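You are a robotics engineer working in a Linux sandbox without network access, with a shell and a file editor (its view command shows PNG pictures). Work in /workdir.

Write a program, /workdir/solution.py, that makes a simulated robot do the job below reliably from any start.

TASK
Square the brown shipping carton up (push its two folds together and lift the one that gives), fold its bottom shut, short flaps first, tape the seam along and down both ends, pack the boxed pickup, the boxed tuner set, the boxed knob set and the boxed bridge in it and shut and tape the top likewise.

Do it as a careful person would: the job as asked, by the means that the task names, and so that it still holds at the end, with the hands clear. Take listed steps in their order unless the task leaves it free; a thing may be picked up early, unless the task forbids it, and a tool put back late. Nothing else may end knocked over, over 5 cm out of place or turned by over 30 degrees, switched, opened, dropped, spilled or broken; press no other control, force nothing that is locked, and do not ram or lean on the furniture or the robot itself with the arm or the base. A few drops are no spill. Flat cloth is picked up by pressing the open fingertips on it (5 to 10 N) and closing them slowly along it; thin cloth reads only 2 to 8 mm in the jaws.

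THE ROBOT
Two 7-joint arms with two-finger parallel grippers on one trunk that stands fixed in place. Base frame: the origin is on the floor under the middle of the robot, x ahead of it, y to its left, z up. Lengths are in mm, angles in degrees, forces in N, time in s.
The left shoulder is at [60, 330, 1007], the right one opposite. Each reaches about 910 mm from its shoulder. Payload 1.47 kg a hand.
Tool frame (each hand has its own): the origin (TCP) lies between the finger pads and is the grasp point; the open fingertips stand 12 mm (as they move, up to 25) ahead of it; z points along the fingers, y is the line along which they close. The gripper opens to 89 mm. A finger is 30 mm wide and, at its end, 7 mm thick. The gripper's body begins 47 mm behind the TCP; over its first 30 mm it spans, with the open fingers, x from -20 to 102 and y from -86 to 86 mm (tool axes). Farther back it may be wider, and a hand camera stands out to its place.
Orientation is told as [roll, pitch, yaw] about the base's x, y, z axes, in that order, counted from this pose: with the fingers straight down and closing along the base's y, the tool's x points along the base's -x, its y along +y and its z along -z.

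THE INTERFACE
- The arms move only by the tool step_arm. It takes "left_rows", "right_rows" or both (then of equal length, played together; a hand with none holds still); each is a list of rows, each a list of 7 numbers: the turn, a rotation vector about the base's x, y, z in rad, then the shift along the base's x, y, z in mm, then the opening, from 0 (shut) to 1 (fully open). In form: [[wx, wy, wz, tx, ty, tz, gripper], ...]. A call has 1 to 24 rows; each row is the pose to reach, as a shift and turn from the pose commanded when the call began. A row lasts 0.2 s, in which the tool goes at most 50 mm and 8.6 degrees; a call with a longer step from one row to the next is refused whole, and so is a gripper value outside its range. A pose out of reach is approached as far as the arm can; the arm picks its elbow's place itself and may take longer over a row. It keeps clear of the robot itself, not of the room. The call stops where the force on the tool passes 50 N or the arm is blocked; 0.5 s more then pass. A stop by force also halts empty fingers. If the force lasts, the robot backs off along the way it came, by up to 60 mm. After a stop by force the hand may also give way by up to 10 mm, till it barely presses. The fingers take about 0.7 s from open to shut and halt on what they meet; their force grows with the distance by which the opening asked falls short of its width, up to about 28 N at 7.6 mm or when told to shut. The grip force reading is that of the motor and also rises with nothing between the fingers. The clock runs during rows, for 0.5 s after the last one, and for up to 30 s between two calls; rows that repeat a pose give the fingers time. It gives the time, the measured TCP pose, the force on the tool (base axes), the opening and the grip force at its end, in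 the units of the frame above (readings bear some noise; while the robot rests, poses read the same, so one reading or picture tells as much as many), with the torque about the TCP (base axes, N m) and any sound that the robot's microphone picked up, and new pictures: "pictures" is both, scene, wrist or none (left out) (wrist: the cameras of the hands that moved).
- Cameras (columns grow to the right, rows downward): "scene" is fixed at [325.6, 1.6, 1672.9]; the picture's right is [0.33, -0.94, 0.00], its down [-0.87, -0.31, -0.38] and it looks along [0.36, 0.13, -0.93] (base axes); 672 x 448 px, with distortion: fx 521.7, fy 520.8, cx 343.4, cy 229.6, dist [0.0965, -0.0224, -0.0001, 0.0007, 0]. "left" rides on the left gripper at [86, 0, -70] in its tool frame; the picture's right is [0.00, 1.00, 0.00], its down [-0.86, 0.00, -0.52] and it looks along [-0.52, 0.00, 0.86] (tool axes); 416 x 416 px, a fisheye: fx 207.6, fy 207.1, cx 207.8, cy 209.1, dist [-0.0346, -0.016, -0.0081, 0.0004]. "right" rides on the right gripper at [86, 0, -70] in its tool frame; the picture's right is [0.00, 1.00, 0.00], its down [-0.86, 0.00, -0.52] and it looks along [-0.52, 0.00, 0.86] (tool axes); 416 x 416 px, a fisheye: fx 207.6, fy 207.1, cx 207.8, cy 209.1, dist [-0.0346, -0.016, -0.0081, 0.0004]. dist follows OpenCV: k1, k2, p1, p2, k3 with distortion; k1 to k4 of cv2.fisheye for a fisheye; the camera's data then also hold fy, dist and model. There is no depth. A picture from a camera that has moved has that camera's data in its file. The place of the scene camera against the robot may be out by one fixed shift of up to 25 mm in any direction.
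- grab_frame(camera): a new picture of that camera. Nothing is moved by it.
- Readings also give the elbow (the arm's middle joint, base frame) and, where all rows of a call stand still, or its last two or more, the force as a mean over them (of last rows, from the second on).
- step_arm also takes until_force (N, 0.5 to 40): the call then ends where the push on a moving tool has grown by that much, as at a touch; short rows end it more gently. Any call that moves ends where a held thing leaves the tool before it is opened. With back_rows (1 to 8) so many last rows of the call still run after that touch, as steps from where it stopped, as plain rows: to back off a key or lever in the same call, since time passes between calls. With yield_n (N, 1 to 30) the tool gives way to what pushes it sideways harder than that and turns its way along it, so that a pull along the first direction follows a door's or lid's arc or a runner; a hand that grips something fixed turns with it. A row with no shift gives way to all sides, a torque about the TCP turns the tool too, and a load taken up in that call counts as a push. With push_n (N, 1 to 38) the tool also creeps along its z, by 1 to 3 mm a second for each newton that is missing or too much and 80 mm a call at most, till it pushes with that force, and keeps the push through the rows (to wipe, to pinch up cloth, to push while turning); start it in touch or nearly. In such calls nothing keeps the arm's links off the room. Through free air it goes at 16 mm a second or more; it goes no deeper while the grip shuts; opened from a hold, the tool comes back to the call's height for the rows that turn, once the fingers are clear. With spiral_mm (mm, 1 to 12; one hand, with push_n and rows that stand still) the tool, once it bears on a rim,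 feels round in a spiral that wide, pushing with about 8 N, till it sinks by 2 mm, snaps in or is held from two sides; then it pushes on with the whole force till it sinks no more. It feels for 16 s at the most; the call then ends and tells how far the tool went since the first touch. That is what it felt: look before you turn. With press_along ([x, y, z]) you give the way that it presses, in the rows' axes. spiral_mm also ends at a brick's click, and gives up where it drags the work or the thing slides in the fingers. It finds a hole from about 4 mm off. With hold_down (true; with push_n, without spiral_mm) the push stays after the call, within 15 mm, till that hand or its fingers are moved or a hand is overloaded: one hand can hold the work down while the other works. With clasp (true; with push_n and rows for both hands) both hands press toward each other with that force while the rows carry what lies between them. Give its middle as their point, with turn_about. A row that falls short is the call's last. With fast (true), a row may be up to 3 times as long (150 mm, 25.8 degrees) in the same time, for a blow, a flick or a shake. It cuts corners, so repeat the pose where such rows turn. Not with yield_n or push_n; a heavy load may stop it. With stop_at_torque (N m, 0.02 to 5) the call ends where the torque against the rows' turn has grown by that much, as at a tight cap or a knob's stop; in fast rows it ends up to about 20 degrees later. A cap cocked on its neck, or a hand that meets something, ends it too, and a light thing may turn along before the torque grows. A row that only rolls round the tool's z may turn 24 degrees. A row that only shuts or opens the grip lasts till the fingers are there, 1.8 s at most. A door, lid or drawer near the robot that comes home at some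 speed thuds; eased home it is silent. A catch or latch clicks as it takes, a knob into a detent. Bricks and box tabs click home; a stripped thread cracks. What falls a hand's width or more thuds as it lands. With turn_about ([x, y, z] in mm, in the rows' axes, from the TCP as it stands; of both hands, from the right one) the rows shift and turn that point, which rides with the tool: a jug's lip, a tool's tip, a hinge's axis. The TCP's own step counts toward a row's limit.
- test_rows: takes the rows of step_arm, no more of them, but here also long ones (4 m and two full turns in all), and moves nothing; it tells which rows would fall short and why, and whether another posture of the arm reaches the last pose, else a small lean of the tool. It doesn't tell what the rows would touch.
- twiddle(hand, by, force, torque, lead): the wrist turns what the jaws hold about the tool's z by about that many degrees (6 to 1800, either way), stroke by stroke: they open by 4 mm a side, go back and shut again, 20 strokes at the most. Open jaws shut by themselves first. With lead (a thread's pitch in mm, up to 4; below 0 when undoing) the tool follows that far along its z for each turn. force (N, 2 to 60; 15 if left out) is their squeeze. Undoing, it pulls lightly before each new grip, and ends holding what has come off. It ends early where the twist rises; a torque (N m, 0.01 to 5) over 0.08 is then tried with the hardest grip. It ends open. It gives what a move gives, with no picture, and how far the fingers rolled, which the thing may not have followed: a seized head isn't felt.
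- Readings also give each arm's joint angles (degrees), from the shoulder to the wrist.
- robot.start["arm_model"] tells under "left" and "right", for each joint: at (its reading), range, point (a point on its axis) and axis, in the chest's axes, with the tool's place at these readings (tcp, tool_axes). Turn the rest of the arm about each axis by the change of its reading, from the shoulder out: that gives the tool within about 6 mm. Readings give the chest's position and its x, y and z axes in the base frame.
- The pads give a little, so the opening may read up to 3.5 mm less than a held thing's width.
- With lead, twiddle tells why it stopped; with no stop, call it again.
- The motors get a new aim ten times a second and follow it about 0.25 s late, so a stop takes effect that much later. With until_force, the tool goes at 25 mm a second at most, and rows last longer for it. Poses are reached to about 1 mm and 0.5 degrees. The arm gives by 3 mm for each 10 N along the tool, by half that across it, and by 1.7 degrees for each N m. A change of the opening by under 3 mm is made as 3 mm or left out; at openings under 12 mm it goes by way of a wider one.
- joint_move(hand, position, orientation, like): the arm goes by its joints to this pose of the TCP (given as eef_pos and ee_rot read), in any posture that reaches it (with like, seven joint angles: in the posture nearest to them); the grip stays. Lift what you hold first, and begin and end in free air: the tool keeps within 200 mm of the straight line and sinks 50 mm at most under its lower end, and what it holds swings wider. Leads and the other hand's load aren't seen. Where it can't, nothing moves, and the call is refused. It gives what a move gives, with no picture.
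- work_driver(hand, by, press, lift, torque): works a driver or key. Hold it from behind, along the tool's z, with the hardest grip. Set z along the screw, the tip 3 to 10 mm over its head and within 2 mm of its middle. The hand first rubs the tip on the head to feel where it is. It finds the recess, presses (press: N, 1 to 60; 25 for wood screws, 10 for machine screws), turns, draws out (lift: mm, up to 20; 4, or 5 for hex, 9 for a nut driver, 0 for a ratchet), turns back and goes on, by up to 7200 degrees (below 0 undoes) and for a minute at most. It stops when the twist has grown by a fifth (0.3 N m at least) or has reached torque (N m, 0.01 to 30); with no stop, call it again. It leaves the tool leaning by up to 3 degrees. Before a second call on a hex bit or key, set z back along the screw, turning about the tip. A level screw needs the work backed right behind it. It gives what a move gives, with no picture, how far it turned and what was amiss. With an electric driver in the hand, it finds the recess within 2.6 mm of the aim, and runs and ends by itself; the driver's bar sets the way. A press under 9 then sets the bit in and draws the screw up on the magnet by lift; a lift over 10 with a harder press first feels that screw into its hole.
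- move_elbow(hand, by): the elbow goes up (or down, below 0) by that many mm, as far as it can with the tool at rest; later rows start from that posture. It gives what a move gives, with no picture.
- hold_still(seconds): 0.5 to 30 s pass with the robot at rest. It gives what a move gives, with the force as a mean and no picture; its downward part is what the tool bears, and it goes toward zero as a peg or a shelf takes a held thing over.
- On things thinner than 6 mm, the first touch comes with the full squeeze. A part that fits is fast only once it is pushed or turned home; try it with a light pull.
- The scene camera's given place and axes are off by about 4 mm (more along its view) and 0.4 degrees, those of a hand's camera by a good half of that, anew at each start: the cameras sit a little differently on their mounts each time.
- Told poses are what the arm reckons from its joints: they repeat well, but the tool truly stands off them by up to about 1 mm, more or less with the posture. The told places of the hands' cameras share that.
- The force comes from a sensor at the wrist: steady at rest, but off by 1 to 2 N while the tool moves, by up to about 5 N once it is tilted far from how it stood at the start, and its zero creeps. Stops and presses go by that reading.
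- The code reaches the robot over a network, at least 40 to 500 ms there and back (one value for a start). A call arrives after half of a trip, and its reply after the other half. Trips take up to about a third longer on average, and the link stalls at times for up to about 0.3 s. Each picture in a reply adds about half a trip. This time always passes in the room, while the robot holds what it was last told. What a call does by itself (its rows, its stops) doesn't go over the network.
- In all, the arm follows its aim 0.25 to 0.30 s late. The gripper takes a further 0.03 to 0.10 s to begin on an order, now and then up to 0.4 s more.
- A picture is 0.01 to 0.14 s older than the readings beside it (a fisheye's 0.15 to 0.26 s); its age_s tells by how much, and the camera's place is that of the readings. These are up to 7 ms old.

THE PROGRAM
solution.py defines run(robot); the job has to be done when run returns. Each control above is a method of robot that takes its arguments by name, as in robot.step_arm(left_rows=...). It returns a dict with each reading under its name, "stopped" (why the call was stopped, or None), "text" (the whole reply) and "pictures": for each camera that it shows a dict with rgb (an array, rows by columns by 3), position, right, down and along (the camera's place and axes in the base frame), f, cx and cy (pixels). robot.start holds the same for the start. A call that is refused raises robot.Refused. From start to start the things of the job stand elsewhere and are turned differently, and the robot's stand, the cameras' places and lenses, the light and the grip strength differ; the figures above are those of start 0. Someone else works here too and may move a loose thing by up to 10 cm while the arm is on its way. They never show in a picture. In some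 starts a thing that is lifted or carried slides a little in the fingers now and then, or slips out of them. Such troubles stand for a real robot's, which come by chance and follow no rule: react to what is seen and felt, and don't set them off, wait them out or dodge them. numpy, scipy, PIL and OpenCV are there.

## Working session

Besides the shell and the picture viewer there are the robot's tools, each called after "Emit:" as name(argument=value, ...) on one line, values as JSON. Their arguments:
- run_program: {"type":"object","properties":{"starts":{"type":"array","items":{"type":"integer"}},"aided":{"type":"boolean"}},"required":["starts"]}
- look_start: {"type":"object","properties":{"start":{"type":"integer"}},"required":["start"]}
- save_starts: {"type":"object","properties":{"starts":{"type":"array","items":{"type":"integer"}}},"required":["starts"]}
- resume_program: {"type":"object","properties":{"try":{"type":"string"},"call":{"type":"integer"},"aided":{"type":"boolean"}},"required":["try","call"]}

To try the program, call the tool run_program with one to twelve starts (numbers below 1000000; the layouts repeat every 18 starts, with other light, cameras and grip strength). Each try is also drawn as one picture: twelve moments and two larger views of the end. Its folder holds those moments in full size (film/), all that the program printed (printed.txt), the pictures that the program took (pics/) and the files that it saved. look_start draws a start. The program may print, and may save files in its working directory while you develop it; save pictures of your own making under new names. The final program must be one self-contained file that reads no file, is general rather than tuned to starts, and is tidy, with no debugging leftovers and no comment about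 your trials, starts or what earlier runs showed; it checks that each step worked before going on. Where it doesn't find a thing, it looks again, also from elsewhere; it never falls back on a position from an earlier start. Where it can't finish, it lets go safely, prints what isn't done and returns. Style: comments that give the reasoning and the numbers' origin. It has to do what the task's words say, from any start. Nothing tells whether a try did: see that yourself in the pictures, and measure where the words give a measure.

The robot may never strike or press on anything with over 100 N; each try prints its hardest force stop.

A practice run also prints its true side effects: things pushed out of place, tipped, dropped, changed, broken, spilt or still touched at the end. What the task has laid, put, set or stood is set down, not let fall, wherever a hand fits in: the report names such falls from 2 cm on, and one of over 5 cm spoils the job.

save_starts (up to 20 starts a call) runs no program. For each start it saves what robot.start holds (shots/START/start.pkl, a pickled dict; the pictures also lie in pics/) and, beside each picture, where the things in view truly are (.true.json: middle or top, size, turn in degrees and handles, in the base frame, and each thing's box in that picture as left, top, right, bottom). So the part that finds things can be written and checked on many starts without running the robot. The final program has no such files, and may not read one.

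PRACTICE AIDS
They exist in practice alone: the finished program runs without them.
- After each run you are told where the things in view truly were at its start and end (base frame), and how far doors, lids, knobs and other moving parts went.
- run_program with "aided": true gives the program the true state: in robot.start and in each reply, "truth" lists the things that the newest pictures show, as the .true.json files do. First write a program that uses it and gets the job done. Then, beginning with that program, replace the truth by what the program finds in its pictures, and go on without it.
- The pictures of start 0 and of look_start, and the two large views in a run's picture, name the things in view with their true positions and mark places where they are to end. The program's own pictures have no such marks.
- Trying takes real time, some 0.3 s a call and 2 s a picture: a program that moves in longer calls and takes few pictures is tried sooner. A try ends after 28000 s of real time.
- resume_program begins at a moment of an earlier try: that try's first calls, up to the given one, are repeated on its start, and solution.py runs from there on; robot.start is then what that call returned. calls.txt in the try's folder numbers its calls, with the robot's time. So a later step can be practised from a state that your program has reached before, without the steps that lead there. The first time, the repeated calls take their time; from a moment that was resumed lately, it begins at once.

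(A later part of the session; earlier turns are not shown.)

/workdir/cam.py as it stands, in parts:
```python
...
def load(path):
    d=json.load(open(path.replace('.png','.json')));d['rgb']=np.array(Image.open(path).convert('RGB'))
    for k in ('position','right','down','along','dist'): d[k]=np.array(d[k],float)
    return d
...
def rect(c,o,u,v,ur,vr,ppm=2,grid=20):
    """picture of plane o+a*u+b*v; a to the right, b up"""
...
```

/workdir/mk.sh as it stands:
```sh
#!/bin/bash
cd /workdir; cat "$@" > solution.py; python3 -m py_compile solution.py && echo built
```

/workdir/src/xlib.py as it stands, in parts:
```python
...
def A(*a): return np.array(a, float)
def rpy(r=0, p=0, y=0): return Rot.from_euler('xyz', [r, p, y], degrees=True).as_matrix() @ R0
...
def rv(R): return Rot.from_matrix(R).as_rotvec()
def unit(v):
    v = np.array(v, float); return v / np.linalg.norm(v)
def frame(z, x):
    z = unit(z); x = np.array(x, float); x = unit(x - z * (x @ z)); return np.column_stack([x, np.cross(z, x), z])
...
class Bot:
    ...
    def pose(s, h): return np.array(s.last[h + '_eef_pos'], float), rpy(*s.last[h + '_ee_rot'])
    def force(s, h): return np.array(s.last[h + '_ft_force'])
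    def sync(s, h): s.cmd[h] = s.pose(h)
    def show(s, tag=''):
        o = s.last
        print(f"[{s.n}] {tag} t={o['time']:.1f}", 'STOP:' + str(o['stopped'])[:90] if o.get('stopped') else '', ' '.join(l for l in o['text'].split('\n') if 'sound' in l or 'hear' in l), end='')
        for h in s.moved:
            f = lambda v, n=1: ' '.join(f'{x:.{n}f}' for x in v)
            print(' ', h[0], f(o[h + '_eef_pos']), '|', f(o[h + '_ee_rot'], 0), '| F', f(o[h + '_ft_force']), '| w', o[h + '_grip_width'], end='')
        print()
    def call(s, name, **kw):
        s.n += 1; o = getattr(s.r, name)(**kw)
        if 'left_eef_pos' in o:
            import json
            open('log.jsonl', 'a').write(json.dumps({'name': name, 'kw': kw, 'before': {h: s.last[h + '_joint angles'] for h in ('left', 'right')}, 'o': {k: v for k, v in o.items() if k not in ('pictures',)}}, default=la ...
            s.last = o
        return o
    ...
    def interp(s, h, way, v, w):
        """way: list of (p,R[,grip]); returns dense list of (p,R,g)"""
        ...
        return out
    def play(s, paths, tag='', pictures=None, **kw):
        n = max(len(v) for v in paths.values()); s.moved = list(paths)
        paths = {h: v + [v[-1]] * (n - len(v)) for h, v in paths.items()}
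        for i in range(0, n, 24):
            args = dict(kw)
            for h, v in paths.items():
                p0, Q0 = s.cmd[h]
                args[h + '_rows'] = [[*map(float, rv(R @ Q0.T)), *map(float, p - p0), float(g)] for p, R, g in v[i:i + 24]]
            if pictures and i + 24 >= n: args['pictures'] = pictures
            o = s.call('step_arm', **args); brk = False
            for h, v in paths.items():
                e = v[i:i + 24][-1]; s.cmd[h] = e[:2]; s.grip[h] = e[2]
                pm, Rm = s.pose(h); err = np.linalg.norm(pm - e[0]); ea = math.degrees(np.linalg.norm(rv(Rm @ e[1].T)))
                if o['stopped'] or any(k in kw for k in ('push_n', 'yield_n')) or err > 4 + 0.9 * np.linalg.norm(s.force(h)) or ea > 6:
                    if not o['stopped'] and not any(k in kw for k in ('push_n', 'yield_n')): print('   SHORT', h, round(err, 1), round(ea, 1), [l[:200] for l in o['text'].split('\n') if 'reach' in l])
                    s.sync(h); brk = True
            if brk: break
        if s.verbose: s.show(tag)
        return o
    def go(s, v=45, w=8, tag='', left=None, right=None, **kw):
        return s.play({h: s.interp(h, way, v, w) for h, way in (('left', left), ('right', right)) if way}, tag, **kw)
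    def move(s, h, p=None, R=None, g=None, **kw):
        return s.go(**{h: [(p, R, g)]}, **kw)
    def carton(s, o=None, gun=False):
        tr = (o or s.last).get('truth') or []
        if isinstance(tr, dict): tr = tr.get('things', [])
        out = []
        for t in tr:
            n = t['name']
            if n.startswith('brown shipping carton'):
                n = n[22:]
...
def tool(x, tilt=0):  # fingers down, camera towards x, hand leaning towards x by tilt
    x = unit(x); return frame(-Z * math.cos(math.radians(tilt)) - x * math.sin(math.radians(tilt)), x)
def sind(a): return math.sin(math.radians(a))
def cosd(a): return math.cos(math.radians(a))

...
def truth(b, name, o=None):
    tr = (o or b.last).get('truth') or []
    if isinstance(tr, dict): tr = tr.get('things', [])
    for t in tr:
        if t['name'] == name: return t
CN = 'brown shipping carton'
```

```bash
cd /workdir
python3 - <<'E'
s=open('src/xlib.py').read()
old=s[s.index("    def play(s, paths"):s.index("    def go(s,")]
new='''    def play(s, paths, tag='', pictures=None, **kw):
        import re
        n = max(len(v) for v in paths.values()); s.moved = list(paths)
        paths = {h: v + [v[-1]] * (n - len(v)) for h, v in paths.items()}
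        while paths and len(next(iter(paths.values()))):
            args = dict(kw); n = len(next(iter(paths.values())))
            for h, v in paths.items():
                p0, Q0 = s.cmd[h]
                args[h + '_rows'] = [[*map(float, rv(R @ Q0.T)), *map(float, p - p0), float(g)] for p, R, g in v[:24]]
            if pictures and n <= 24: args['pictures'] = pictures
            o = s.call('step_arm', **args); brk = False
            if o['stopped'] and 'held thing left' in o['stopped']:
                k = int(re.search(r'row (\\d+)', o['stopped']).group(1)); print('   (left tool, row', k, ')')
                for h in paths: s.sync(h); s.grip[h] = paths[h][k - 1][2]
                heads = {h: s.interp(h, [v[k - 1]], 45, 8) for h, v in paths.items()}; m = max(map(len, heads.values()))
                paths = {h: heads[h] + heads[h][-1:] * (m - len(heads[h])) + v[k:] for h, v in paths.items()}
                continue
            for h, v in paths.items():
                e = v[:24][-1]; s.cmd[h] = e[:2]; s.grip[h] = e[2]
                pm, Rm = s.pose(h); err = np.linalg.norm(pm - e[0]); ea = math.degrees(np.linalg.norm(rv(Rm @ e[1].T)))
                if o['stopped'] or any(k in kw for k in ('push_n', 'yield_n')) or err > 4 + 0.9 * np.linalg.norm(s.force(h)) or ea > 6:
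                    if not o['stopped'] and not any(k in kw for k in ('push_n', 'yield_n')): print('   SHORT', h, round(err, 1), round(ea, 1), [l[:200] for l in o['text'].split('\\n') if 'reach' in l])
                    s.sync(h); brk = True
            if brk: break
            paths = {h: v[24:] for h, v in paths.items()}
        if s.verbose: s.show(tag)
        return o
    def joints(s): print('      q', *[' '.join(str(round(x)) for x in s.last[h + '_joint angles']) + ' |' for h in ('left', 'right')])
'''
s=s.replace(old,new)
s+='''
def hand(n, d, lean): return frame(-(cosd(lean) * d + sind(lean) * n), n)
tip = A(-15, 0, 21.5)
def at(p, R, k=tip): return p - R @ k, R
'''
open('src/xlib.py','w').write(s)
E
cat > src/f5.py <<'E'
def run(robot):
    b = Bot(robot)
    t = truth(b, CN + ' back wall'); v = -unit(t['axis']); u = np.cross(Z, v)
    c = A(*t['pivot'][:2], 740) + 180 * u
    RL, RR = tool(u), tool(-u); b.verbose = False
    b.go(left=[(A(470, 260, 980), rpy(0, 0, 135), .7), at(c + 188 * u + 120 * Z, RL), at(c + 188 * u + 2 * Z, RL)],
         right=[(A(450, -200, 980), rpy(0, 0, -135), .7), at(c - 188 * u + 120 * Z, RR), at(c - 188 * u + 2 * Z, RR)])
    b.go(left=[at(c + 162 * u + 2 * Z, RL)], right=[at(c - 162 * u + 2 * Z, RR)], v=5); b.verbose = True
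    def st(a, t, pre, sink, ll, lr, sh):
        F = c + (sh - 30) * u + 3 * Z
        L = F + 210 * (cosd(t) * u + sind(t) * Z); Rr = F + 150 * (-cosd(a - t) * u + sind(a - t) * Z)
        pad = 3 * min(1, a / 60)
        L = L + (pad - pre) * u; Rr = Rr - (pad - pre) * u
        L[2] = max(L[2] - sink / 3, 742); Rr[2] = max(Rr[2] - sink, 742 + 30 * sind(lr))
        return at(L, tool(u, ll)), at(Rr, tool(-u, lr))
    def play(rows, **kw):
        S = [st(*r) for r in rows]
        b.go(left=[s[0] for s in S], right=[s[1] for s in S], v=20, w=4, pictures='scene', **kw); b.carton()
    play([(4, 1.7, 18, 0, 0, 0, 0), (8, 3.3, 18, 0, 0, 0, 0), (12, 5, 17, 1, 0, 0, 0), (16, 6.7, 15, 2, 0, 0, 0), (20, 8.3, 12, 3, 0, 0, 0), (25, 10.5, 9, 4, 0, 0, 0), (30, 12.5, 7, 5, 0, 0, 0), (36, 15, 4, 6, 0, 0, 0), (42, 18, 3, 7, 0, 0, 0),
        (60, 26, 2, 8, 4, 4, 15), (75, 33, 2, 9, 8, 8, 30), (90, 41, 2, 10, 12, 12, 50), (105, 50, 2, 10, 12, 12, 70), (120, 59, 2, 10, 12, 12, 90), (135, 68, 2, 10, 12, 12, 110), (137, 69, 2, 10, 12, 12, 110)])
    play([(135, 76, 2, 10, 12, 22, 120), (126, 82, 2, 10, 12, 28, 125), (116, 87, 2, 10, 12, 32, 130)])
    play([(108, 89, 2, 10, 12, 32, 130), (100, 90, 2, 10, 12, 32, 130), (95, 90, 2, 10, 12, 32, 130)])
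    F = c + 100 * u
    pr = b.cmd['right'][0]
    b.go(right=[(pr - 25 * u, None)], v=4, pictures='scene'); b.carton()
    m = F - 75 * u + 108.5 * Z
    def both(c, psi, half, hr=None):
        d = cosd(psi) * Z + sind(psi) * v
        return at(c + half * u, hand(u, d, 35)), at(c - (hr or half) * u, hand(-u, d, 35))
    def play(rows, **kw):
        S = [both(*r) for r in rows]
        b.go(left=[s[0] for s in S], right=[s[1] for s in S], **kw); b.joints()
    play([(m + 60 * Z, -10, 82, 100), (m + 40 * Z, -20, 81, 100), (m + 20 * Z, -32, 80, 95), (m, -45, 80, 90)], v=20, w=5, pictures='scene'); b.carton()
    play([(m, -45, 73.5)], v=4, pictures='scene'); b.carton()
    play([(m + (64 * sind(min(90, 20 * i))) * Z - 3 * i * u, -45 + 6 * max(0, i - 3), 73.5) for i in range(19)], pictures='scene'); b.carton()
    c3 = m - 54 * u + 22 * Z
    play([(c3, 45, 73.5)], v=15)
    play([(c3 - 6 * Z, 45, 73.5)], v=3, pictures='scene'); b.carton()
    play([(c3 - 6 * Z, 45, 85), (c3 - 6 * Z, 45, 110)], v=8, pictures='both'); b.carton()
E
./mk.sh src/xlib.py src/f5.py
```

```text
built
```

Emit:
run_program(starts=[13], aided=true)

```text
start 13: the program ran to its end; ended at 36 s after 13 calls; force stops 0; side effects: none; picture: runs/020_start13/film.png
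truly, at the start (base frame, mm): boxed pickup middle [668.0, 209.0, 758.0], turned -90.0 degrees; brown shipping carton inside top [437.0, 99.0, 818.0], turned -95.0 degrees; boxed tuner set middle [670.0, 69.0, 757.0], turned -102.0 degrees; boxed knob set middle [658.0, -58.0, 755.0], turned 115.0 degrees; boxed bridge middle [736.0, -169.0, 754.0], turned 46.0 degrees; brown shipping carton left wall middle [484.0, 125.0, 748.0], turned to 2.0 degrees (shut 90.0, open 0.0); brown shipping carton left bottom flap middle [400.0, 133.0, 748.0], turned to 0.0 degrees (shut 90.0, open 0.0); brown shipping carton left top flap middle [569.0, 118.0, 748.0], turned to 0.0 degrees (shut 90.0, open 0.0); brown shipping carton back wall middle [469.0, -54.0, 751.0], turned to 178.0 degrees (shut 90.0, open 0.0); brown shipping carton front bottom flap middle [393.0, 103.0, 742.0], turned to 0.0 degrees (shut 90.0, open 0.0); brown shipping carton back bottom flap middle [381.0, -47.0, 751.0], turned to 0.0 degrees (shut 90.0, open 0.0); wound copper coil middle [605.0, 400.0, 746.0], turned -90.0 degrees; brown shipping carton front top flap middle [570.0, 88.0, 742.0], turned to 0.0 degrees (shut 90.0, open 0.0); brown shipping carton back top flap middle [558.0, -61.0, 751.0], turned to 0.0 degrees (shut 90.0, open 0.0); red tape gun middle [544.0, -301.0, 769.0], turned -1.0 degrees; flat ceramic magnet middle [655.0, 400.0, 743.0], turned -90.0 degrees
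truly, at the end (base frame, mm): brown shipping carton middle [479.0, 68.0, 866.0], turned 176.0 degrees; boxed pickup middle [668.0, 209.0, 758.0], turned -90.0 degrees; brown shipping carton inside top [473.0, -9.0, 911.0], turned 176.0 degrees; boxed tuner set middle [670.0, 69.0, 757.0], turned -102.0 degrees; boxed knob set middle [658.0, -58.0, 755.0], turned 115.0 degrees; boxed bridge middle [736.0, -169.0, 754.0], turned 46.0 degrees; brown shipping carton back wall middle [468.0, -85.0, 866.0], turned to 90.0 degrees (shut 90.0, open 0.0); brown shipping carton front bottom flap middle [479.0, 68.0, 955.0], turned to 0.0 degrees (shut 90.0, open 0.0); brown shipping carton back bottom flap middle [468.0, -85.0, 955.0], turned to 0.0 degrees (shut 90.0, open 0.0); brown shipping carton front top flap middle [479.0, 68.0, 778.0], turned to 0.1 degrees (shut 90.0, open 0.0); brown shipping carton back top flap middle [468.0, -85.0, 778.0], turned to 0.2 degrees (shut 90.0, open 0.0); brown shipping carton left wall middle [580.0, -17.0, 866.0], turned to 90.0 degrees (shut 90.0, open 0.0); brown shipping carton right wall middle [367.0, -1.0, 866.0], turned to 90.0 degrees (shut 90.0, open 0.0); brown shipping carton left bottom flap middle [580.0, -17.0, 951.0], turned to 0.0 degrees (shut 90.0, open 0.0); brown shipping carton left top flap middle [580.0, -17.0, 782.0], turned to 0.0 degrees (shut 90.0, open 0.0); brown shipping carton right bottom flap middle [367.0, -1.0, 951.0], turned to 0.0 degrees (shut 90.0, open 0.0)
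truly, parts that move: brown shipping carton left wall turns from 90 (shut) to 0 (open) degrees: 2 at the start, 2 to 135 on the way, 90 at the end; brown shipping carton left bottom flap turns from 90 (shut) to 0 (open) degrees: 0 at the start, 0 to 0 on the way, 0 at the end; brown shipping carton left top flap turns from 90 (shut) to 0 (open) degrees: 0 at the start, 0 to 0 on the way, 0 at the end; brown shipping carton back wall turns from 90 (shut) to 0 (open) degrees: 178 at the start, 45 to 178 on the way, 90 at the end; brown shipping carton front bottom flap turns from 90 (shut) to 0 (open) degrees: 0 at the start, 0 to 0 on the way, 0 at the end; brown shipping carton back bottom flap turns from 90 (shut) to 0 (open) degrees: 0 at the start, 0 to 0 on the way, 0 at the end; brown shipping carton front top flap turns from 90 (shut) to 0 (open) degrees: 0 at the start, 0 to 0.4 on the way, 0.1 at the end; brown shipping carton back top flap turns from 90 (shut) to 0 (open) degrees: 0 at the start, 0 to 0.2 on the way, 0.2 at the end
[4]  t=15.9    l 490.1 197.7 954.9 | 0 -12 -95 | F -0.5 5.6 2.1 | w 61.9  r 475.8 21.1 887.1 | 0 -11 85 | F -0.4 -5.6 -2.6 | w 61.9
      leftW=135 root[485.0, 141.0, 839.0] yaw-96.0 tilt69
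[5]  t=18.0    l 486.1 150.9 968.8 | 0 -12 -95 | F -0.4 1.0 3.4 | w 61.9  r 470.8 -36.1 815.6 | 0 -32 85 | F 0.2 -1.7 -0.3 | w 61.9
      leftW=115.3
[6]  t=19.7    l 485.1 139.3 970.3 | 0 -12 -95 | F -1.4 0.6 5.2 | w 62.3  r 469.0 -53.4 767.7 | 0 -32 85 | F -0.4 -0.1 -0.6 | w 61.9
      leftW=99 root[483.0, 116.0, 848.0] yaw-95.0 tilt88
[7]  t=21.8    r 467.5 -78.5 768.0 | 0 -32 85 | F -0.4 0.2 -0.5 | w 61.9
      leftW=87.7 root[483.0, 116.0, 848.0] yaw-95.0 tilt88
[8]  t=25.7    l 479.0 150.2 855.0 | 51 -24 -121 | F -0.3 -0.1 0.5 | w 61.9  r 461.7 -68.8 854.9 | -50 -24 112 | F -0.6 -0.2 -0.4 | w 61.9
      q 62 -1 -45 149 122 31 -28 | 24 2 8 143 162 21 -48 |
      leftW=83.1 root[491.0, 120.0, 848.0] yaw-95.0 tilt83
[9]  t=27.4    l 479.9 147.0 855.4 | 51 -24 -120 | F 1.7 5.2 1.5 | w 62.3  r 462.2 -56.5 853.9 | -50 -24 111 | F -2.0 -7.1 1.2 | w 62.6
      q 62 -1 -45 149 124 30 -28 | 25 4 9 142 165 19 -50 |
      leftW=87.2 root[492.0, 120.0, 848.0] yaw-96.0 tilt87
[10]  t=31.9    l 488.4 93.7 919.2 | -50 -24 -68 | F 1.1 7.1 0.3 | w 61.9  r 472.1 -110.2 918.3 | 50 -24 59 | F -1.7 -7.0 -0.2 | w 62.3
      q 37 38 -38 88 54 109 92 | 20 25 -15 102 47 94 99 |
      leftW=88.7 root[479.0, 68.0, 903.0] yaw177.0 tilt89
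[11]  t=33.2    l 488.9 93.1 879.3 | -51 -24 -68 | F 0.8 7.0 5.0 | w 62.6  r 472.8 -111.0 877.9 | 51 -24 59 | F -1.6 -7.9 3.3 | w 62.3
      q 36 42 -36 89 55 106 89 | 19 29 -14 103 48 91 95 |
[12]  t=34.3    l 488.8 93.2 873.1 | -51 -24 -68 | F 1.7 7.4 5.4 | w 62.6  r 473.2 -110.8 872.4 | 51 -24 59 | F -1.0 -6.9 4.5 | w 62.6
      q 36 42 -36 89 55 106 88 | 19 29 -14 104 48 90 95 |
      backT=0.1 frontT=0.3 leftW=90.2 root[479.0, 68.0, 866.0] yaw176.0 tilt90
[13]  t=36.2    l 489.9 125.0 870.9 | -51 -24 -68 | F 0.2 -0.2 1.2 | w 61.9  r 468.3 -143.8 870.9 | 51 -24 59 | F -0.7 -0.3 0.2 | w 61.9
      q 35 43 -38 90 54 107 85 | 17 28 -16 105 46 92 92 |
      backT=0.2 frontT=0.1 leftW=90 root[479.0, 68.0, 866.0] yaw176.0 tilt90
```

```bash
cd /workdir
cat > src/f6.py <<'E'
def run(robot):
    b = Bot(robot)
    e = unit(A(213, -16, 0)); u = np.cross(Z, e); c = A(473.5, -8.5, 866)
    R = tool(e)
    b.go(left=[(A(470, 250, 1000), tool(u, 10))], right=[(A(500, -200, 1040), tool(unit(e - u)), 0.0), (c + 135 * e + 185 * Z, R)]); b.joints()
    for sg in (1, -1):
        n = sg * e; H = c + 105 * n + 47 * Z; k = A(-15 * sg, 0, 25)
        def pt(th, r, off=3.5): return at(H + r * (cosd(th) * Z - sind(th) * n) + off * (cosd(th) * n + sind(th) * Z), R, k)
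        b.go(right=[pt(0, 110, 15), pt(0, 67, 15)])
        b.go(right=[pt(th, 67 - th / 10) for th in range(0, 46, 9)], v=12, pictures='scene'); b.carton()
        b.go(right=[pt(th, 67 - th / 10) for th in range(54, 91, 9)], v=12, pictures='scene'); b.carton()
        p = b.cmd['right'][0]
        b.go(right=[(p - 30 * Z, R)], v=8, pictures='scene'); b.carton()
        b.go(right=[(p, R), (p + 110 * Z, R)], v=25, pictures='scene'); b.carton()
    b.go(right=[(c - 110 * u + 190 * Z, tool(-u, 10), .7)], left=[(c + 110 * u + 190 * Z, tool(u, 10), .7)])
    def lp(sg, th, r, off=3.5):
        n = sg * u; H = c + 75 * n + 51 * Z; R = tool(n, 25)
        p, R = at(H + r * (cosd(th) * Z - sind(th) * n) + off * (cosd(th) * n + sind(th) * Z), R)
        return p + max(0, 30 * sind(th + 25 - 90)) * (cosd(th) * n + sind(th) * Z), R
    def both(rows, **kw): b.go(left=[lp(1, *r) for r in rows], right=[lp(-1, *r) for r in rows], pictures='scene', **kw); b.carton()
    both([(0, 100, 15), (0, 67, 15)])
    both([(th, 67 - th / 10) for th in range(0, 46, 9)], v=12)
    both([(th, 67 - th / 10) for th in range(54, 91, 9)], v=12)
    both([(70, 60), (50, 62), (30, 64), (20, 90, 20)], v=20); b.joints()
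E
./mk.sh src/xlib.py src/f6.py
```

```text
built
```

Emit:
resume_program(try="020_start13", call=13, aided=true)

```text
start 13: the program ran to its end; ended at 70 s after 17 calls; force stops 0; side effects: none; picture: runs/021_start13/film.png
truly, at the start (base frame, mm): boxed pickup middle [668.0, 209.0, 758.0], turned -90.0 degrees; brown shipping carton inside top [437.0, 99.0, 818.0], turned -95.0 degrees; boxed tuner set middle [670.0, 69.0, 757.0], turned -102.0 degrees; boxed knob set middle [658.0, -58.0, 755.0], turned 115.0 degrees; boxed bridge middle [736.0, -169.0, 754.0], turned 46.0 degrees; brown shipping carton left wall middle [484.0, 125.0, 748.0], turned to 2.0 degrees (shut 90.0, open 0.0); brown shipping carton left bottom flap middle [400.0, 133.0, 748.0], turned to 0.0 degrees (shut 90.0, open 0.0); brown shipping carton left top flap middle [569.0, 118.0, 748.0], turned to 0.0 degrees (shut 90.0, open 0.0); brown shipping carton back wall middle [469.0, -54.0, 751.0], turned to 178.0 degrees (shut 90.0, open 0.0); brown shipping carton front bottom flap middle [393.0, 103.0, 742.0], turned to 0.0 degrees (shut 90.0, open 0.0); brown shipping carton back bottom flap middle [381.0, -47.0, 751.0], turned to 0.0 degrees (shut 90.0, open 0.0); wound copper coil middle [605.0, 400.0, 746.0], turned -90.0 degrees; brown shipping carton front top flap middle [570.0, 88.0, 742.0], turned to 0.0 degrees (shut 90.0, open 0.0); brown shipping carton back top flap middle [558.0, -61.0, 751.0], turned to 0.0 degrees (shut 90.0, open 0.0); red tape gun middle [544.0, -301.0, 769.0], turned -1.0 degrees; flat ceramic magnet middle [655.0, 400.0, 743.0], turned -90.0 degrees
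truly, at the end (base frame, mm): brown shipping carton middle [427.0, 84.0, 866.0], turned 180.0 degrees; boxed pickup middle [668.0, 209.0, 758.0], turned -90.0 degrees; brown shipping carton inside top [427.0, 7.0, 911.0], turned 180.0 degrees; boxed tuner set middle [670.0, 69.0, 757.0], turned -102.0 degrees; boxed knob set middle [658.0, -58.0, 755.0], turned 115.0 degrees; boxed bridge middle [736.0, -169.0, 754.0], turned 46.0 degrees; brown shipping carton front bottom flap middle [427.0, 58.0, 945.0], turned to 42.3 degrees (shut 90.0, open 0.0); brown shipping carton back bottom flap middle [402.0, -55.0, 953.0], turned to 18.7 degrees (shut 90.0, open 0.0); brown shipping carton left bottom flap middle [526.0, 7.0, 951.0], turned to -6.8 degrees (shut 90.0, open 0.0); brown shipping carton back wall middle [402.0, -68.0, 866.0], turned to 99.6 degrees (shut 90.0, open 0.0); brown shipping carton left wall middle [521.0, 8.0, 866.0], turned to 80.4 degrees (shut 90.0, open 0.0); brown shipping carton right bottom flap middle [307.0, 9.0, 951.0], turned to -1.4 degrees (shut 90.0, open 0.0); brown shipping carton right wall middle [308.0, 9.0, 866.0], turned to 80.4 degrees (shut 90.0, open 0.0); brown shipping carton front top flap middle [427.0, 83.0, 778.0], turned to 0.9 degrees (shut 90.0, open 0.0); brown shipping carton left top flap middle [521.0, 8.0, 782.0], turned to 0.0 degrees (shut 90.0, open 0.0); brown shipping carton back top flap middle [402.0, -68.0, 778.0], turned to -1.2 degrees (shut 90.0, open 0.0)
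truly, parts that move: brown shipping carton left wall turns from 90 (shut) to 0 (open) degrees: 2 at the start, 2 to 135 on the way, 80.4 at the end; brown shipping carton left bottom flap turns from 90 (shut) to 0 (open) degrees: 0 at the start, -22.4 to 1.6 on the way, -6.8 at the end; brown shipping carton left top flap turns from 90 (shut) to 0 (open) degrees: 0 at the start, 0 to 0 on the way, 0 at the end; brown shipping carton back wall turns from 90 (shut) to 0 (open) degrees: 178 at the start, 45 to 178 on the way, 99.6 at the end; brown shipping carton front bottom flap turns from 90 (shut) to 0 (open) degrees: 0 at the start, -0.1 to 85.1 on the way, 42.3 at the end; brown shipping carton back bottom flap turns from 90 (shut) to 0 (open) degrees: 0 at the start, 0 to 42.8 on the way, 18.7 at the end; brown shipping carton front top flap turns from 90 (shut) to 0 (open) degrees: 0 at the start, 0 to 3.8 on the way, 0.9 at the end; brown shipping carton back top flap turns from 90 (shut) to 0 (open) degrees: 0 at the start, -3.3 to 0.3 on the way, -1.2 at the end
aw179.0 tilt90
[4]  t=44.9    r 535.8 -12.5 942.7 | 0 0 176 | F 0.0 0.5 2.7 | w 0.0
      backT=0.1 frontT=0.3 leftB=1.3 leftW=84.3 root[421.0, 79.0, 866.0] yaw180.0 tilt90
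[5]  t=46.4    r 542.0 -9.6 942.1 | -1 1 176 | F 0.7 -2.3 39.9 | w 0.0
      backT=-2 frontT=2.4 leftB=0.3 leftW=84.3 root[423.0, 82.0, 868.0] yaw180.0 tilt90
[6]  t=48.5    r 535.5 -13.0 1050.8 | 0 0 176 | F -0.1 -0.2 -0.3 | w 0.0
      backT=0.2 frontT=0.2 leftB=1 leftW=84 root[421.0, 79.0, 866.0] yaw180.0 tilt90
[7]  t=50.4    r 338.9 2.3 1004.7 | 0 0 176 | F -0.2 -0.4 0.0 | w 0.0
[8]  t=52.3    r 395.7 -2.9 984.6 | 0 0 176 | F -0.7 -0.2 0.3 | w 0.0
      backT=0.2 frontT=0.2 leftB=1 leftW=84 rightT=0.2 root[421.0, 79.0, 866.0] yaw180.0 tilt90
[9]  t=54.0    r 412.1 -3.2 941.8 | 0 0 176 | F -0.2 -0.3 0.0 | w 0.0
      backT=0.2 frontT=0.2 leftB=1 leftW=84 rightT=0.2 root[421.0, 79.0, 866.0] yaw180.0 tilt90
[10]  t=55.5    r 412.0 -3.7 911.5 | 0 0 176 | F 0.0 -0.1 -0.2 | w 0.0
      backT=0.2 frontT=0.2 leftB=0.5 leftW=84 rightT=0.2 root[421.0, 79.0, 866.0] yaw180.0 tilt90
[11]  t=57.6    r 412.4 -3.5 1051.5 | 0 0 176 | F -0.2 -0.2 0.3 | w 0.0
      backT=0.2 frontT=0.2 leftB=0.5 leftW=84 rightT=0.2 root[421.0, 79.0, 866.0] yaw180.0 tilt90
[12]  t=60.7    l 481.7 101.6 1055.9 | -0 -10 -94 | F 0.0 -0.2 0.0 | w 61.9  r 465.8 -117.6 1055.2 | 0 -10 86 | F 0.0 -0.3 0.0 | w 61.9
[13]  t=61.9    l 485.1 105.0 1003.7 | 1 -26 -95 | F 2.1 -0.5 9.3 | w 63.4  r 465.4 -120.9 997.3 | 0 -25 86 | F -0.4 -0.1 0.0 | w 61.9
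      backT=0.3 frontB=-0.1 frontT=0.1 leftB=0.5 leftW=84 rightT=0.2 root[421.0, 79.0, 866.0] yaw180.0 tilt90
[14]  t=64.4    l 479.1 50.3 978.3 | 0 -25 -94 | F -0.9 3.1 3.3 | w 61.6  r 470.4 -64.8 979.7 | 0 -25 86 | F -1.4 -4.3 4.1 | w 61.6
      backB=26.5 backT=-1 frontB=51.5 frontT=0.9 leftB=-6 leftW=82.7 rightB=-1 rightT=0.2 root[412.0, 86.0, 866.0] yaw-177.0 tilt90
[15]  t=66.8    l 477.8 31.4 949.5 | 0 -25 -94 | F -2.3 1.4 6.5 | w 62.3  r 473.7 -49.0 951.3 | -0 -26 86 | F 1.0 -2.7 6.4 | w 64.1
      backB=42.8 backT=-3.3 frontB=85.1 frontT=3.8 leftB=-22.4 leftW=84.9 rightB=-1.5 rightT=0.2 root[415.0, 96.0, 866.0] yaw-180.0 tilt90
   (left tool, row 4 )
[17]  t=69.5    l 479.8 78.0 1022.0 | 0 -25 -94 | F 0.1 0.1 0.2 | w 61.9  r 466.4 -94.6 1021.3 | 0 -25 86 | F -0.4 -0.3 0.1 | w 61.6
      backB=18.7 backT=-1.2 frontB=42.3 frontT=0.9 leftB=-6.8 leftW=80.4 rightB=-1.4 rightT=0.2 root[427.0, 84.0, 866.0] yaw180.0 tilt90
      q 61 -5 -39 117 24 61 98 | 32 -10 -11 124 25 57 104 |
```

```bash
cd /workdir; head -8 runs/021_start13/printed.txt | cut -c1-200; python3 - <<'E'
from PIL import Image
import glob
fs=sorted(glob.glob('runs/021_start13/pics/*_scene.png'))
print([f[-13:] for f in fs])
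E
```

```text
[1]  t=40.2    l 470.3 250.5 999.6 | -0 -10 -94 | F 0.1 0.0 0.1 | w 61.9  r 608.5 -18.1 1050.7 | 0 0 176 | F -0.4 -0.3 0.0 | w 0.0
      q 56 -17 -46 124 -2 66 98 | 31 36 -3 53 1 91 33 |
[2]  t=41.4    r 607.8 -18.7 1004.1 | 0 -0 176 | F -0.3 -0.6 -0.5 | w 0.0
[3]  t=43.2    r 551.5 -13.7 984.1 | 0 0 176 | F -0.1 -0.3 0.3 | w 0.0
      backT=0.2 frontT=0.1 leftB=1.6 leftW=86.1 root[437.0, 76.0, 866.0] yaw179.0 tilt90
[4]  t=44.9    r 535.8 -12.5 942.7 | 0 0 176 | F 0.0 0.5 2.7 | w 0.0
      backT=0.1 frontT=0.3 leftB=1.3 leftW=84.3 root[421.0, 79.0, 866.0] yaw180.0 tilt90
[5]  t=46.4    r 542.0 -9.6 942.1 | -1 1 176 | F 0.7 -2.3 39.9 | w 0.0
['020_scene.png', '024_scene.png', '025_scene.png', '026_scene.png', '027_scene.png', '029_scene.png', '030_scene.png', '031_scene.png', '032_scene.png', '034_scene.png', '035_scene.png', '036_scene.png', '037_scene.png', '038_scene.png']
```

```bash
cd /workdir
cat cam.py | head -60; python3 - <<'E'
import json
for s in range(18):
    T={}
    for n in ['scene','left','right']:
        for t in json.load(open(f'shots/{s}/pics/000_{n}.true.json'))['things']: T[t['name']]=t
    print(s,[(k[:6],T[k]['centre'][:2],T[k]['yaw']) for k in T if 'carton' not in k and 'boxed' not in k and 'gun' not in k])
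E
```

```text
import json, numpy as np, cv2
from PIL import Image, ImageDraw
def load(path):
    d=json.load(open(path.replace('.png','.json')));d['rgb']=np.array(Image.open(path).convert('RGB'))
    for k in ('position','right','down','along','dist'): d[k]=np.array(d[k],float)
    return d
def project(c,P):
    P=np.asarray(P,float);d=P-c['position'];x=d@c['right'];y=d@c['down'];z=d@c['along'];k=c['dist']
    if c['model']=='fisheye':
        r=np.hypot(x,y)+1e-9;t=np.arctan2(r,z);t2=t*t
        s=t*(1+t2*(k[0]+t2*(k[1]+t2*(k[2]+t2*k[3]))))/r;u,v=x*s,y*s
        u=np.where(t>1.4,1e4,u)
    else:
        a,b=x/z,y/z;r2=a*a+b*b;s=1+r2*(k[0]+r2*(k[1]+r2*k[4]))
        u=a*s+2*k[2]*a*b+k[3]*(r2+2*a*a);v=b*s+k[2]*(r2+2*b*b)+2*k[3]*a*b
        u=np.where((z<=0)|(r2>2),1e4,u)
    return np.stack([c['f']*u+c['cx'],c['fy']*v+c['cy']],-1)
def ray(c,uv):
    uv=np.asarray(uv,float).reshape(-1,1,2);K=np.array([[c['f'],0,c['cx']],[0,c['fy'],c['cy']],[0,0,1]])
    n=(cv2.fisheye.undistortPoints(uv,K,c['dist']) if c['model']=='fisheye' else cv2.undistortPoints(uv,K,c['dist'])).reshape(-1,2)
    d=n[:,:1]*c['right']+n[:,1:]*c['down']+c['along'];return d/np.linalg.norm(d,axis=1,keepdims=True)
def onz(c,uv,z):
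    d=ray(c,uv);return c['position']+d*((z-c['position'][2])/d[:,2:])
def rect(c,o,u,v,ur,vr,ppm=2,grid=20):
    """picture of plane o+a*u+b*v; a to the right, b up"""
    a=np.arange(ur[0],ur[1],1/ppm);b=np.arange(vr[1],vr[0],-1/ppm)
    P=np.array(o,float)+a[None,:,None]*np.array(u,float)+b[:,None,None]*np.array(v,float)
    m=project(c,P).astype(np.float32);im=Image.fromarray(cv2.remap(c['rgb'],m[...,0],m[...,1],cv2.INTER_CUBIC))
    if grid:
        d=ImageDraw.Draw(im,'RGBA')
        for g in range(int(np.ceil(ur[0]/grid))*grid,int(ur[1]),grid): d.line([((g-ur[0])*ppm,0),((g-ur[0])*ppm,im.height)],fill=(0,255,255,70));d.text(((g-ur[0])*ppm+1,14),str(g),fill=(255,255,0))
        for g in range(int(np.ceil(vr[0]/grid))*grid,int(vr[1]),grid): d.line([(0,(vr[1]-g)*ppm),(im.width,(vr[1]-g)*ppm)],fill=(0,255,255,70));d.text((1,(vr[1]-g)*ppm),str(g),fill=(255,255,0))
    return im
0 [('wound ', [705.0, 500.0], -90.0), ('flat c', [755.0, 500.0], -90.0)]
1 []
2 [('wound ', [605.0, 300.0], -90.0), ('flat c', [655.0, 300.0], -90.0)]
3 [('wound ', [505.0, 450.0], -90.0), ('flat c', [555.0, 450.0], -90.0), ('brass ', [520.0, 580.0], -90.0), ('steel ', [711.0, 466.0], -90.0)]
4 [('wound ', [655.0, 350.0], -90.0)]
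5 [('wound ', [705.0, 300.0], -90.0)]
6 [('wound ', [605.0, 350.0], -90.0)]
7 [('wound ', [655.0, 350.0], -90.0), ('flat c', [705.0, 350.0], -90.0)]
8 []
9 [('wound ', [605.0, 400.0], -90.0), ('flat c', [655.0, 400.0], -90.0)]
10 [('wound ', [605.0, 350.0], -90.0), ('flat c', [655.0, 350.0], -90.0)]
11 [('wound ', [655.0, 350.0], -90.0), ('flat c', [705.0, 350.0], -90.0)]
12 [('wound ', [605.0, 350.0], -90.0), ('flat c', [655.0, 350.0], -90.0)]
13 [('wound ', [605.0, 400.0], -90.0), ('flat c', [655.0, 400.0], -90.0)]
14 [('wound ', [605.0, 500.0], -90.0), ('flat c', [655.0, 500.0], -90.0)]
15 []
16 [('wound ', [705.0, 300.0], -90.0)]
17 []
```

```bash
cd /workdir; python3 - <<'E'
from cam import *
ims=[]
for s in (13,16,7,3):
    c=load(f'shots/{s}/pics/000_scene.png')
    ims.append(rect(c,(0,0,740),(0,-1,0),(1,0,0),(-550,600),(150,1000),ppm=0.58,grid=100))
W,H=ims[0].size;m=Image.new('RGB',(2*W,2*H))
for i,im in enumerate(ims): m.paste(im,((i%2)*W,(i//2)*H))
m.save('tmp/m.png')
E
```

```text
(no output)
```

View /workdir/tmp/m.png

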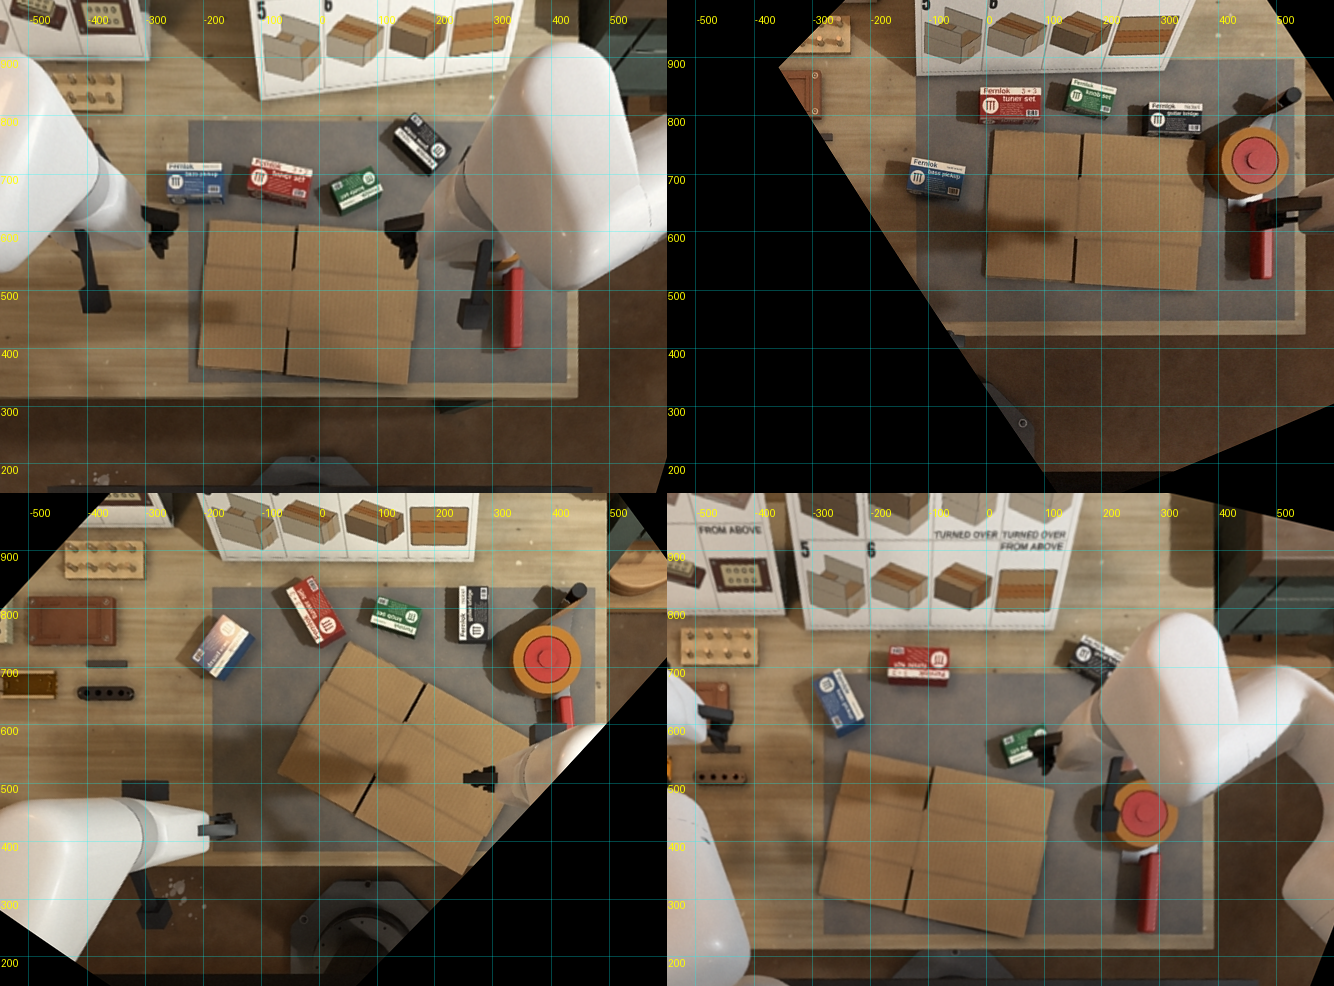

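```bash
cd /workdir
cat > src/f6.py <<'E'
def run(robot):
    b = Bot(robot)
    e = unit(A(213, -16, 0)); u = np.cross(Z, e); c = A(473.5, -8.5, 866)
    RB = tool(e, -45); R = tool(e, -5); kB = A(15, 0, 24)
    wall = c - 109.5 * e + 40 * Z
    b.go(left=[(A(450, 200, 950), tool(unit(u + e), 0), .3), at(wall - 40 * e + 100 * u, RB, kB), at(wall - 30 * e, RB, kB), at(wall, RB, kB)], right=[(A(500, -200, 1040), tool(unit(e - u)), 0.0), (c + 135 * e + 185 * Z, R)]); b.joints()
    def fold(h, sg, R, deep):
        n = sg * e; H = c + 105 * n + 47 * Z; k = A(-15 * sg, 0, 25)
        def pt(th, r, off=3.5): return at(H + r * (cosd(th) * Z - sind(th) * n) + off * (cosd(th) * n + sind(th) * Z), R, k) + (0.0,)
        def go(w, **kw): b.go(**{h: w}, **kw)
        go([pt(0, 110 if sg > 0 else 40, 15), pt(0, 67, 15)])
        go([pt(th, 67 - th / 10) for th in range(0, 46, 9)], v=12, pictures='scene'); b.carton()
        go([pt(th, 67 - th / 10) for th in range(54, 91, 9)], v=12, pictures='scene'); b.carton()
        p = b.cmd[h][0]
        for d in deep: go([(p - d * Z, R)], v=8, pictures='scene'); b.carton()
        go([(p, R), (p + 60 * Z, R)], v=25, pictures='scene'); b.carton()
    fold('right', 1, R, (20, 32, 42))
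    far = c + 109.5 * e + 40 * Z; R = tool(e); k = A(-15, 0, 25)
    b.go(right=[at(far + 20 * e + 60 * Z, R, k), at(far + 20 * e, R, k), at(far, R, k)], left=[(b.cmd['left'][0] - 15 * e, None)])
    fold('left', -1, tool(e, -20), (25, 40))
E
./mk.sh src/xlib.py src/f6.py
```

```text
built
```

Emit:
resume_program(try="020_start13", call=13, aided=true)

```text
start 13: the program ran to its end; ended at 64 s after 15 calls; force stops 0; side effects: none; picture: runs/022_start13/film.png
truly, at the start (base frame, mm): boxed pickup middle [668.0, 209.0, 758.0], turned -90.0 degrees; brown shipping carton inside top [437.0, 99.0, 818.0], turned -95.0 degrees; boxed tuner set middle [670.0, 69.0, 757.0], turned -102.0 degrees; boxed knob set middle [658.0, -58.0, 755.0], turned 115.0 degrees; boxed bridge middle [736.0, -169.0, 754.0], turned 46.0 degrees; brown shipping carton left wall middle [484.0, 125.0, 748.0], turned to 2.0 degrees (shut 90.0, open 0.0); brown shipping carton left bottom flap middle [400.0, 133.0, 748.0], turned to 0.0 degrees (shut 90.0, open 0.0); brown shipping carton left top flap middle [569.0, 118.0, 748.0], turned to 0.0 degrees (shut 90.0, open 0.0); brown shipping carton back wall middle [469.0, -54.0, 751.0], turned to 178.0 degrees (shut 90.0, open 0.0); brown shipping carton front bottom flap middle [393.0, 103.0, 742.0], turned to 0.0 degrees (shut 90.0, open 0.0); brown shipping carton back bottom flap middle [381.0, -47.0, 751.0], turned to 0.0 degrees (shut 90.0, open 0.0); wound copper coil middle [605.0, 400.0, 746.0], turned -90.0 degrees; brown shipping carton front top flap middle [570.0, 88.0, 742.0], turned to 0.0 degrees (shut 90.0, open 0.0); brown shipping carton back top flap middle [558.0, -61.0, 751.0],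 turned to 0.0 degrees (shut 90.0, open 0.0); red tape gun middle [544.0, -301.0, 769.0], turned -1.0 degrees; flat ceramic magnet middle [655.0, 400.0, 743.0], turned -90.0 degrees
truly, at the end (base frame, mm): brown shipping carton middle [450.0, 66.0, 866.0], turned 176.0 degrees; boxed pickup middle [668.0, 209.0, 758.0], turned -90.0 degrees; boxed tuner set middle [670.0, 69.0, 757.0], turned -102.0 degrees; boxed knob set middle [658.0, -58.0, 755.0], turned 115.0 degrees; boxed bridge middle [736.0, -169.0, 754.0], turned 46.0 degrees; brown shipping carton right bottom flap middle [372.0, -7.0, 923.0], turned to 75.1 degrees (shut 90.0, open 0.0); brown shipping carton left wall middle [548.0, -18.0, 866.0], turned to 87.4 degrees (shut 90.0, open 0.0); brown shipping carton left bottom flap middle [513.0, -14.0, 926.0], turned to 71.1 degrees (shut 90.0, open 0.0); brown shipping carton front bottom flap middle [450.0, 66.0, 955.0], turned to 0.0 degrees (shut 90.0, open 0.0); brown shipping carton back bottom flap middle [433.0, -87.0, 955.0], turned to -0.2 degrees (shut 90.0, open 0.0); brown shipping carton right wall middle [335.0, -3.0, 866.0], turned to 87.4 degrees (shut 90.0, open 0.0); brown shipping carton back wall middle [433.0, -87.0, 866.0], turned to 92.6 degrees (shut 90.0, open 0.0); brown shipping carton left top flap middle [548.0, -18.0, 782.0], turned to 0.0 degrees (shut 90.0, open 0.0); brown shipping carton right top flap middle [335.0, -3.0, 782.0], turned to 0.2 degrees (shut 90.0, open 0.0); brown shipping carton front top flap middle [450.0, 66.0, 778.0], turned to 0.4 degrees (shut 90.0, open 0.0); brown shipping carton back top flap middle [433.0, -86.0, 778.0], turned to 0.7 degrees (shut 90.0, open 0.0)
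truly, parts that move: brown shipping carton left wall turns from 90 (shut) to 0 (open) degrees: 2 at the start, 2 to 90 on the way, 87.4 at the end; brown shipping carton left bottom flap turns from 90 (shut) to 0 (open) degrees: 0 at the start, 0 to 138.2 on the way, 71.1 at the end; brown shipping carton left top flap turns from 90 (shut) to 0 (open) degrees: 0 at the start, 0 to 0 on the way, 0 at the end; brown shipping carton back wall turns from 90 (shut) to 0 (open) degrees: 178 at the start, 90 to 178 on the way, 92.6 at the end; brown shipping carton front bottom flap turns from 90 (shut) to 0 (open) degrees: 0 at the start, 0 to 0 on the way, 0 at the end; brown shipping carton back bottom flap turns from 90 (shut) to 0 (open) degrees: 0 at the start, -0.2 to 0 on the way, -0.2 at the end; brown shipping carton front top flap turns from 90 (shut) to 0 (open) degrees: 0 at the start, 0 to 0.6 on the way, 0.4 at the end; brown shipping carton back top flap turns from 90 (shut) to 0 (open) degrees: 0 at the start, 0 to 0.7 on the way, 0.7 at the end
[1]  t=41.4    l 336.6 1.4 912.2 | 0 45 176 | F 0.4 -0.6 -0.2 | w 26.6  r 607.8 -18.8 1051.0 | 0 5 176 | F -0.2 -0.7 0.0 | w 0.0
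      q 56 -13 6 149 -69 38 113 | 33 30 -3 64 -2 83 35 |
[2]  t=43.2    r 606.8 -17.5 1007.1 | 0 5 176 | F -0.5 -0.5 -0.1 | w 0.0
[3]  t=45.1    r 550.3 -13.5 990.1 | 0 5 176 | F 1.9 0.0 3.5 | w 0.0
      backT=0.2 frontT=0.1 leftB=40.3 leftW=89.7 rightT=0.2 root[478.0, 68.0, 866.0] yaw176.0 tilt90
[4]  t=46.8    r 533.1 -11.0 946.7 | 0 5 176 | F -0.5 0.5 3.2 | w 0.0
      backT=0.3 frontT=0.2 leftB=84.4 rightT=0.2 rightW=89.2 root[480.0, 68.0, 866.0] yaw176.0 tilt90
[5]  t=48.1    r 533.8 -10.5 928.7 | 0 5 176 | F -1.1 -0.6 5.7 | w 0.0
      backT=0.2 frontT=0.4 leftB=107.8 rightT=0.2 rightW=87.8 root[480.0, 66.0, 866.0] yaw177.0 tilt90
[6]  t=49.2    r 533.3 -11.0 916.3 | 0 5 176 | F -0.9 -0.4 4.9 | w 0.0
      backT=0.2 frontT=0.4 leftB=126.4 rightT=0.2 rightW=87.8 root[480.0, 66.0, 866.0] yaw177.0 tilt90
[7]  t=50.3    r 532.8 -10.8 905.0 | 0 5 176 | F -1.4 0.1 3.9 | w 0.0
      frontT=0.4 leftB=138.2 leftW=87.7 rightT=0.2 root[480.0, 66.0, 866.0] yaw177.0 tilt90
[8]  t=52.8    r 533.7 -12.5 1001.7 | 0 5 176 | F -0.5 -0.1 0.1 | w 0.0
      backT=0.6 frontT=0.4 leftB=71.1 rightT=0.2 rightW=87.4 root[497.0, 62.0, 866.0] yaw175.0 tilt90
[9]  t=54.5    l 322.2 3.4 912.9 | 0 45 176 | F 0.3 -0.4 -0.2 | w 26.6  r 598.2 -17.8 929.5 | 0 0 176 | F -0.2 -0.2 0.0 | w 0.0
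[10]  t=56.1    l 330.8 2.7 998.5 | 0 20 176 | F 0.0 -0.2 -0.5 | w 0.0
[11]  t=58.0    l 387.9 -2.4 980.6 | 0 20 176 | F -2.0 -1.2 3.5 | w 0.0
      backT=0.5 frontT=0.6 leftB=71.1 leftW=87.3 rightB=41.3 rightT=0.2 root[483.0, 63.0, 866.0] yaw176.0 tilt90
[12]  t=59.7    l 405.8 -3.7 939.4 | 0 20 176 | F 1.2 -1.2 5.6 | w 0.0
      backB=-0.2 backT=0.7 frontT=0.4 leftB=71.1 leftW=87.4 rightB=97.6 rightT=0.2 root[482.0, 63.0, 867.0] yaw177.0 tilt90
[13]  t=61.2    l 406.1 -4.0 913.9 | 0 20 176 | F 1.3 -0.8 4.1 | w 0.0
      backB=-0.2 backT=0.7 frontT=0.4 leftB=71.1 leftW=87.4 rightB=133.8 rightT=0.2 root[482.0, 63.0, 867.0] yaw177.0 tilt90
[14]  t=62.3    l 405.9 -3.0 897.7 | 0 20 176 | F 1.3 -0.6 2.4 | w 0.0
      backB=-0.2 backT=0.7 frontT=0.4 leftB=71.1 leftW=87.3 rightB=145.6 rightT=0.2 root[481.0, 63.0, 868.0] yaw177.0 tilt90
[15]  t=64.0    l 403.9 -2.1 995.2 | 0 20 176 | F 0.1 -0.3 -0.3 | w 0.0
      backB=-0.2 backT=0.7 frontT=0.4 leftB=71.1 leftW=87.4 rightB=75.1 rightT=0.2 root[450.0, 66.0, 866.0] yaw176.0 tilt90
```

```bash
cd /workdir
cat > src/f7.py <<'E'
def run(robot):
    b = Bot(robot)
    e = unit(A(213, -15, 0)); u = np.cross(Z, e); c = A(441.5, -10.5, 866)
    b.go(right=[(A(620, -30, 1030), None), (A(560, -190, 1040), None, .7), (c - 130 * u + 190 * Z, tool(-u, 10))], left=[(A(400, 0, 1040), None), (A(400, 150, 1050), None, .7), (c + 130 * u + 190 * Z, tool(u, 10))])
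    def lp(sg, th, r, off=3.5):
        n = sg * u; H = c + 75 * n + 51 * Z; R = tool(n, 25)
        p, R = at(H + r * (cosd(th) * Z - sind(th) * n) + off * (cosd(th) * n + sind(th) * Z), R)
        return p + max(0, 30 * sind(th + 25 - 90)) * (cosd(th) * n + sind(th) * Z), R
    def both(rows, **kw): b.go(left=[lp(1, *r) for r in rows], right=[lp(-1, *r) for r in rows], pictures='scene', **kw); b.carton()
    both([(0, 100, 15), (0, 67, 15)])
    both([(th, 67 - th / 10) for th in range(0, 16, 5)], v=12)
    both([(th, 67 - th / 10) for th in range(20, 46, 5)], v=12)
    both([(th, 67 - th / 10) for th in range(54, 91, 9)], v=12)
    both([(70, 60), (50, 62), (30, 64), (20, 90, 20)], v=20); b.joints()
E
./mk.sh src/xlib.py src/f7.py; tail -1 runs/022_start13/calls.txt
```

```text
built
28 64.0 s step_arm
```

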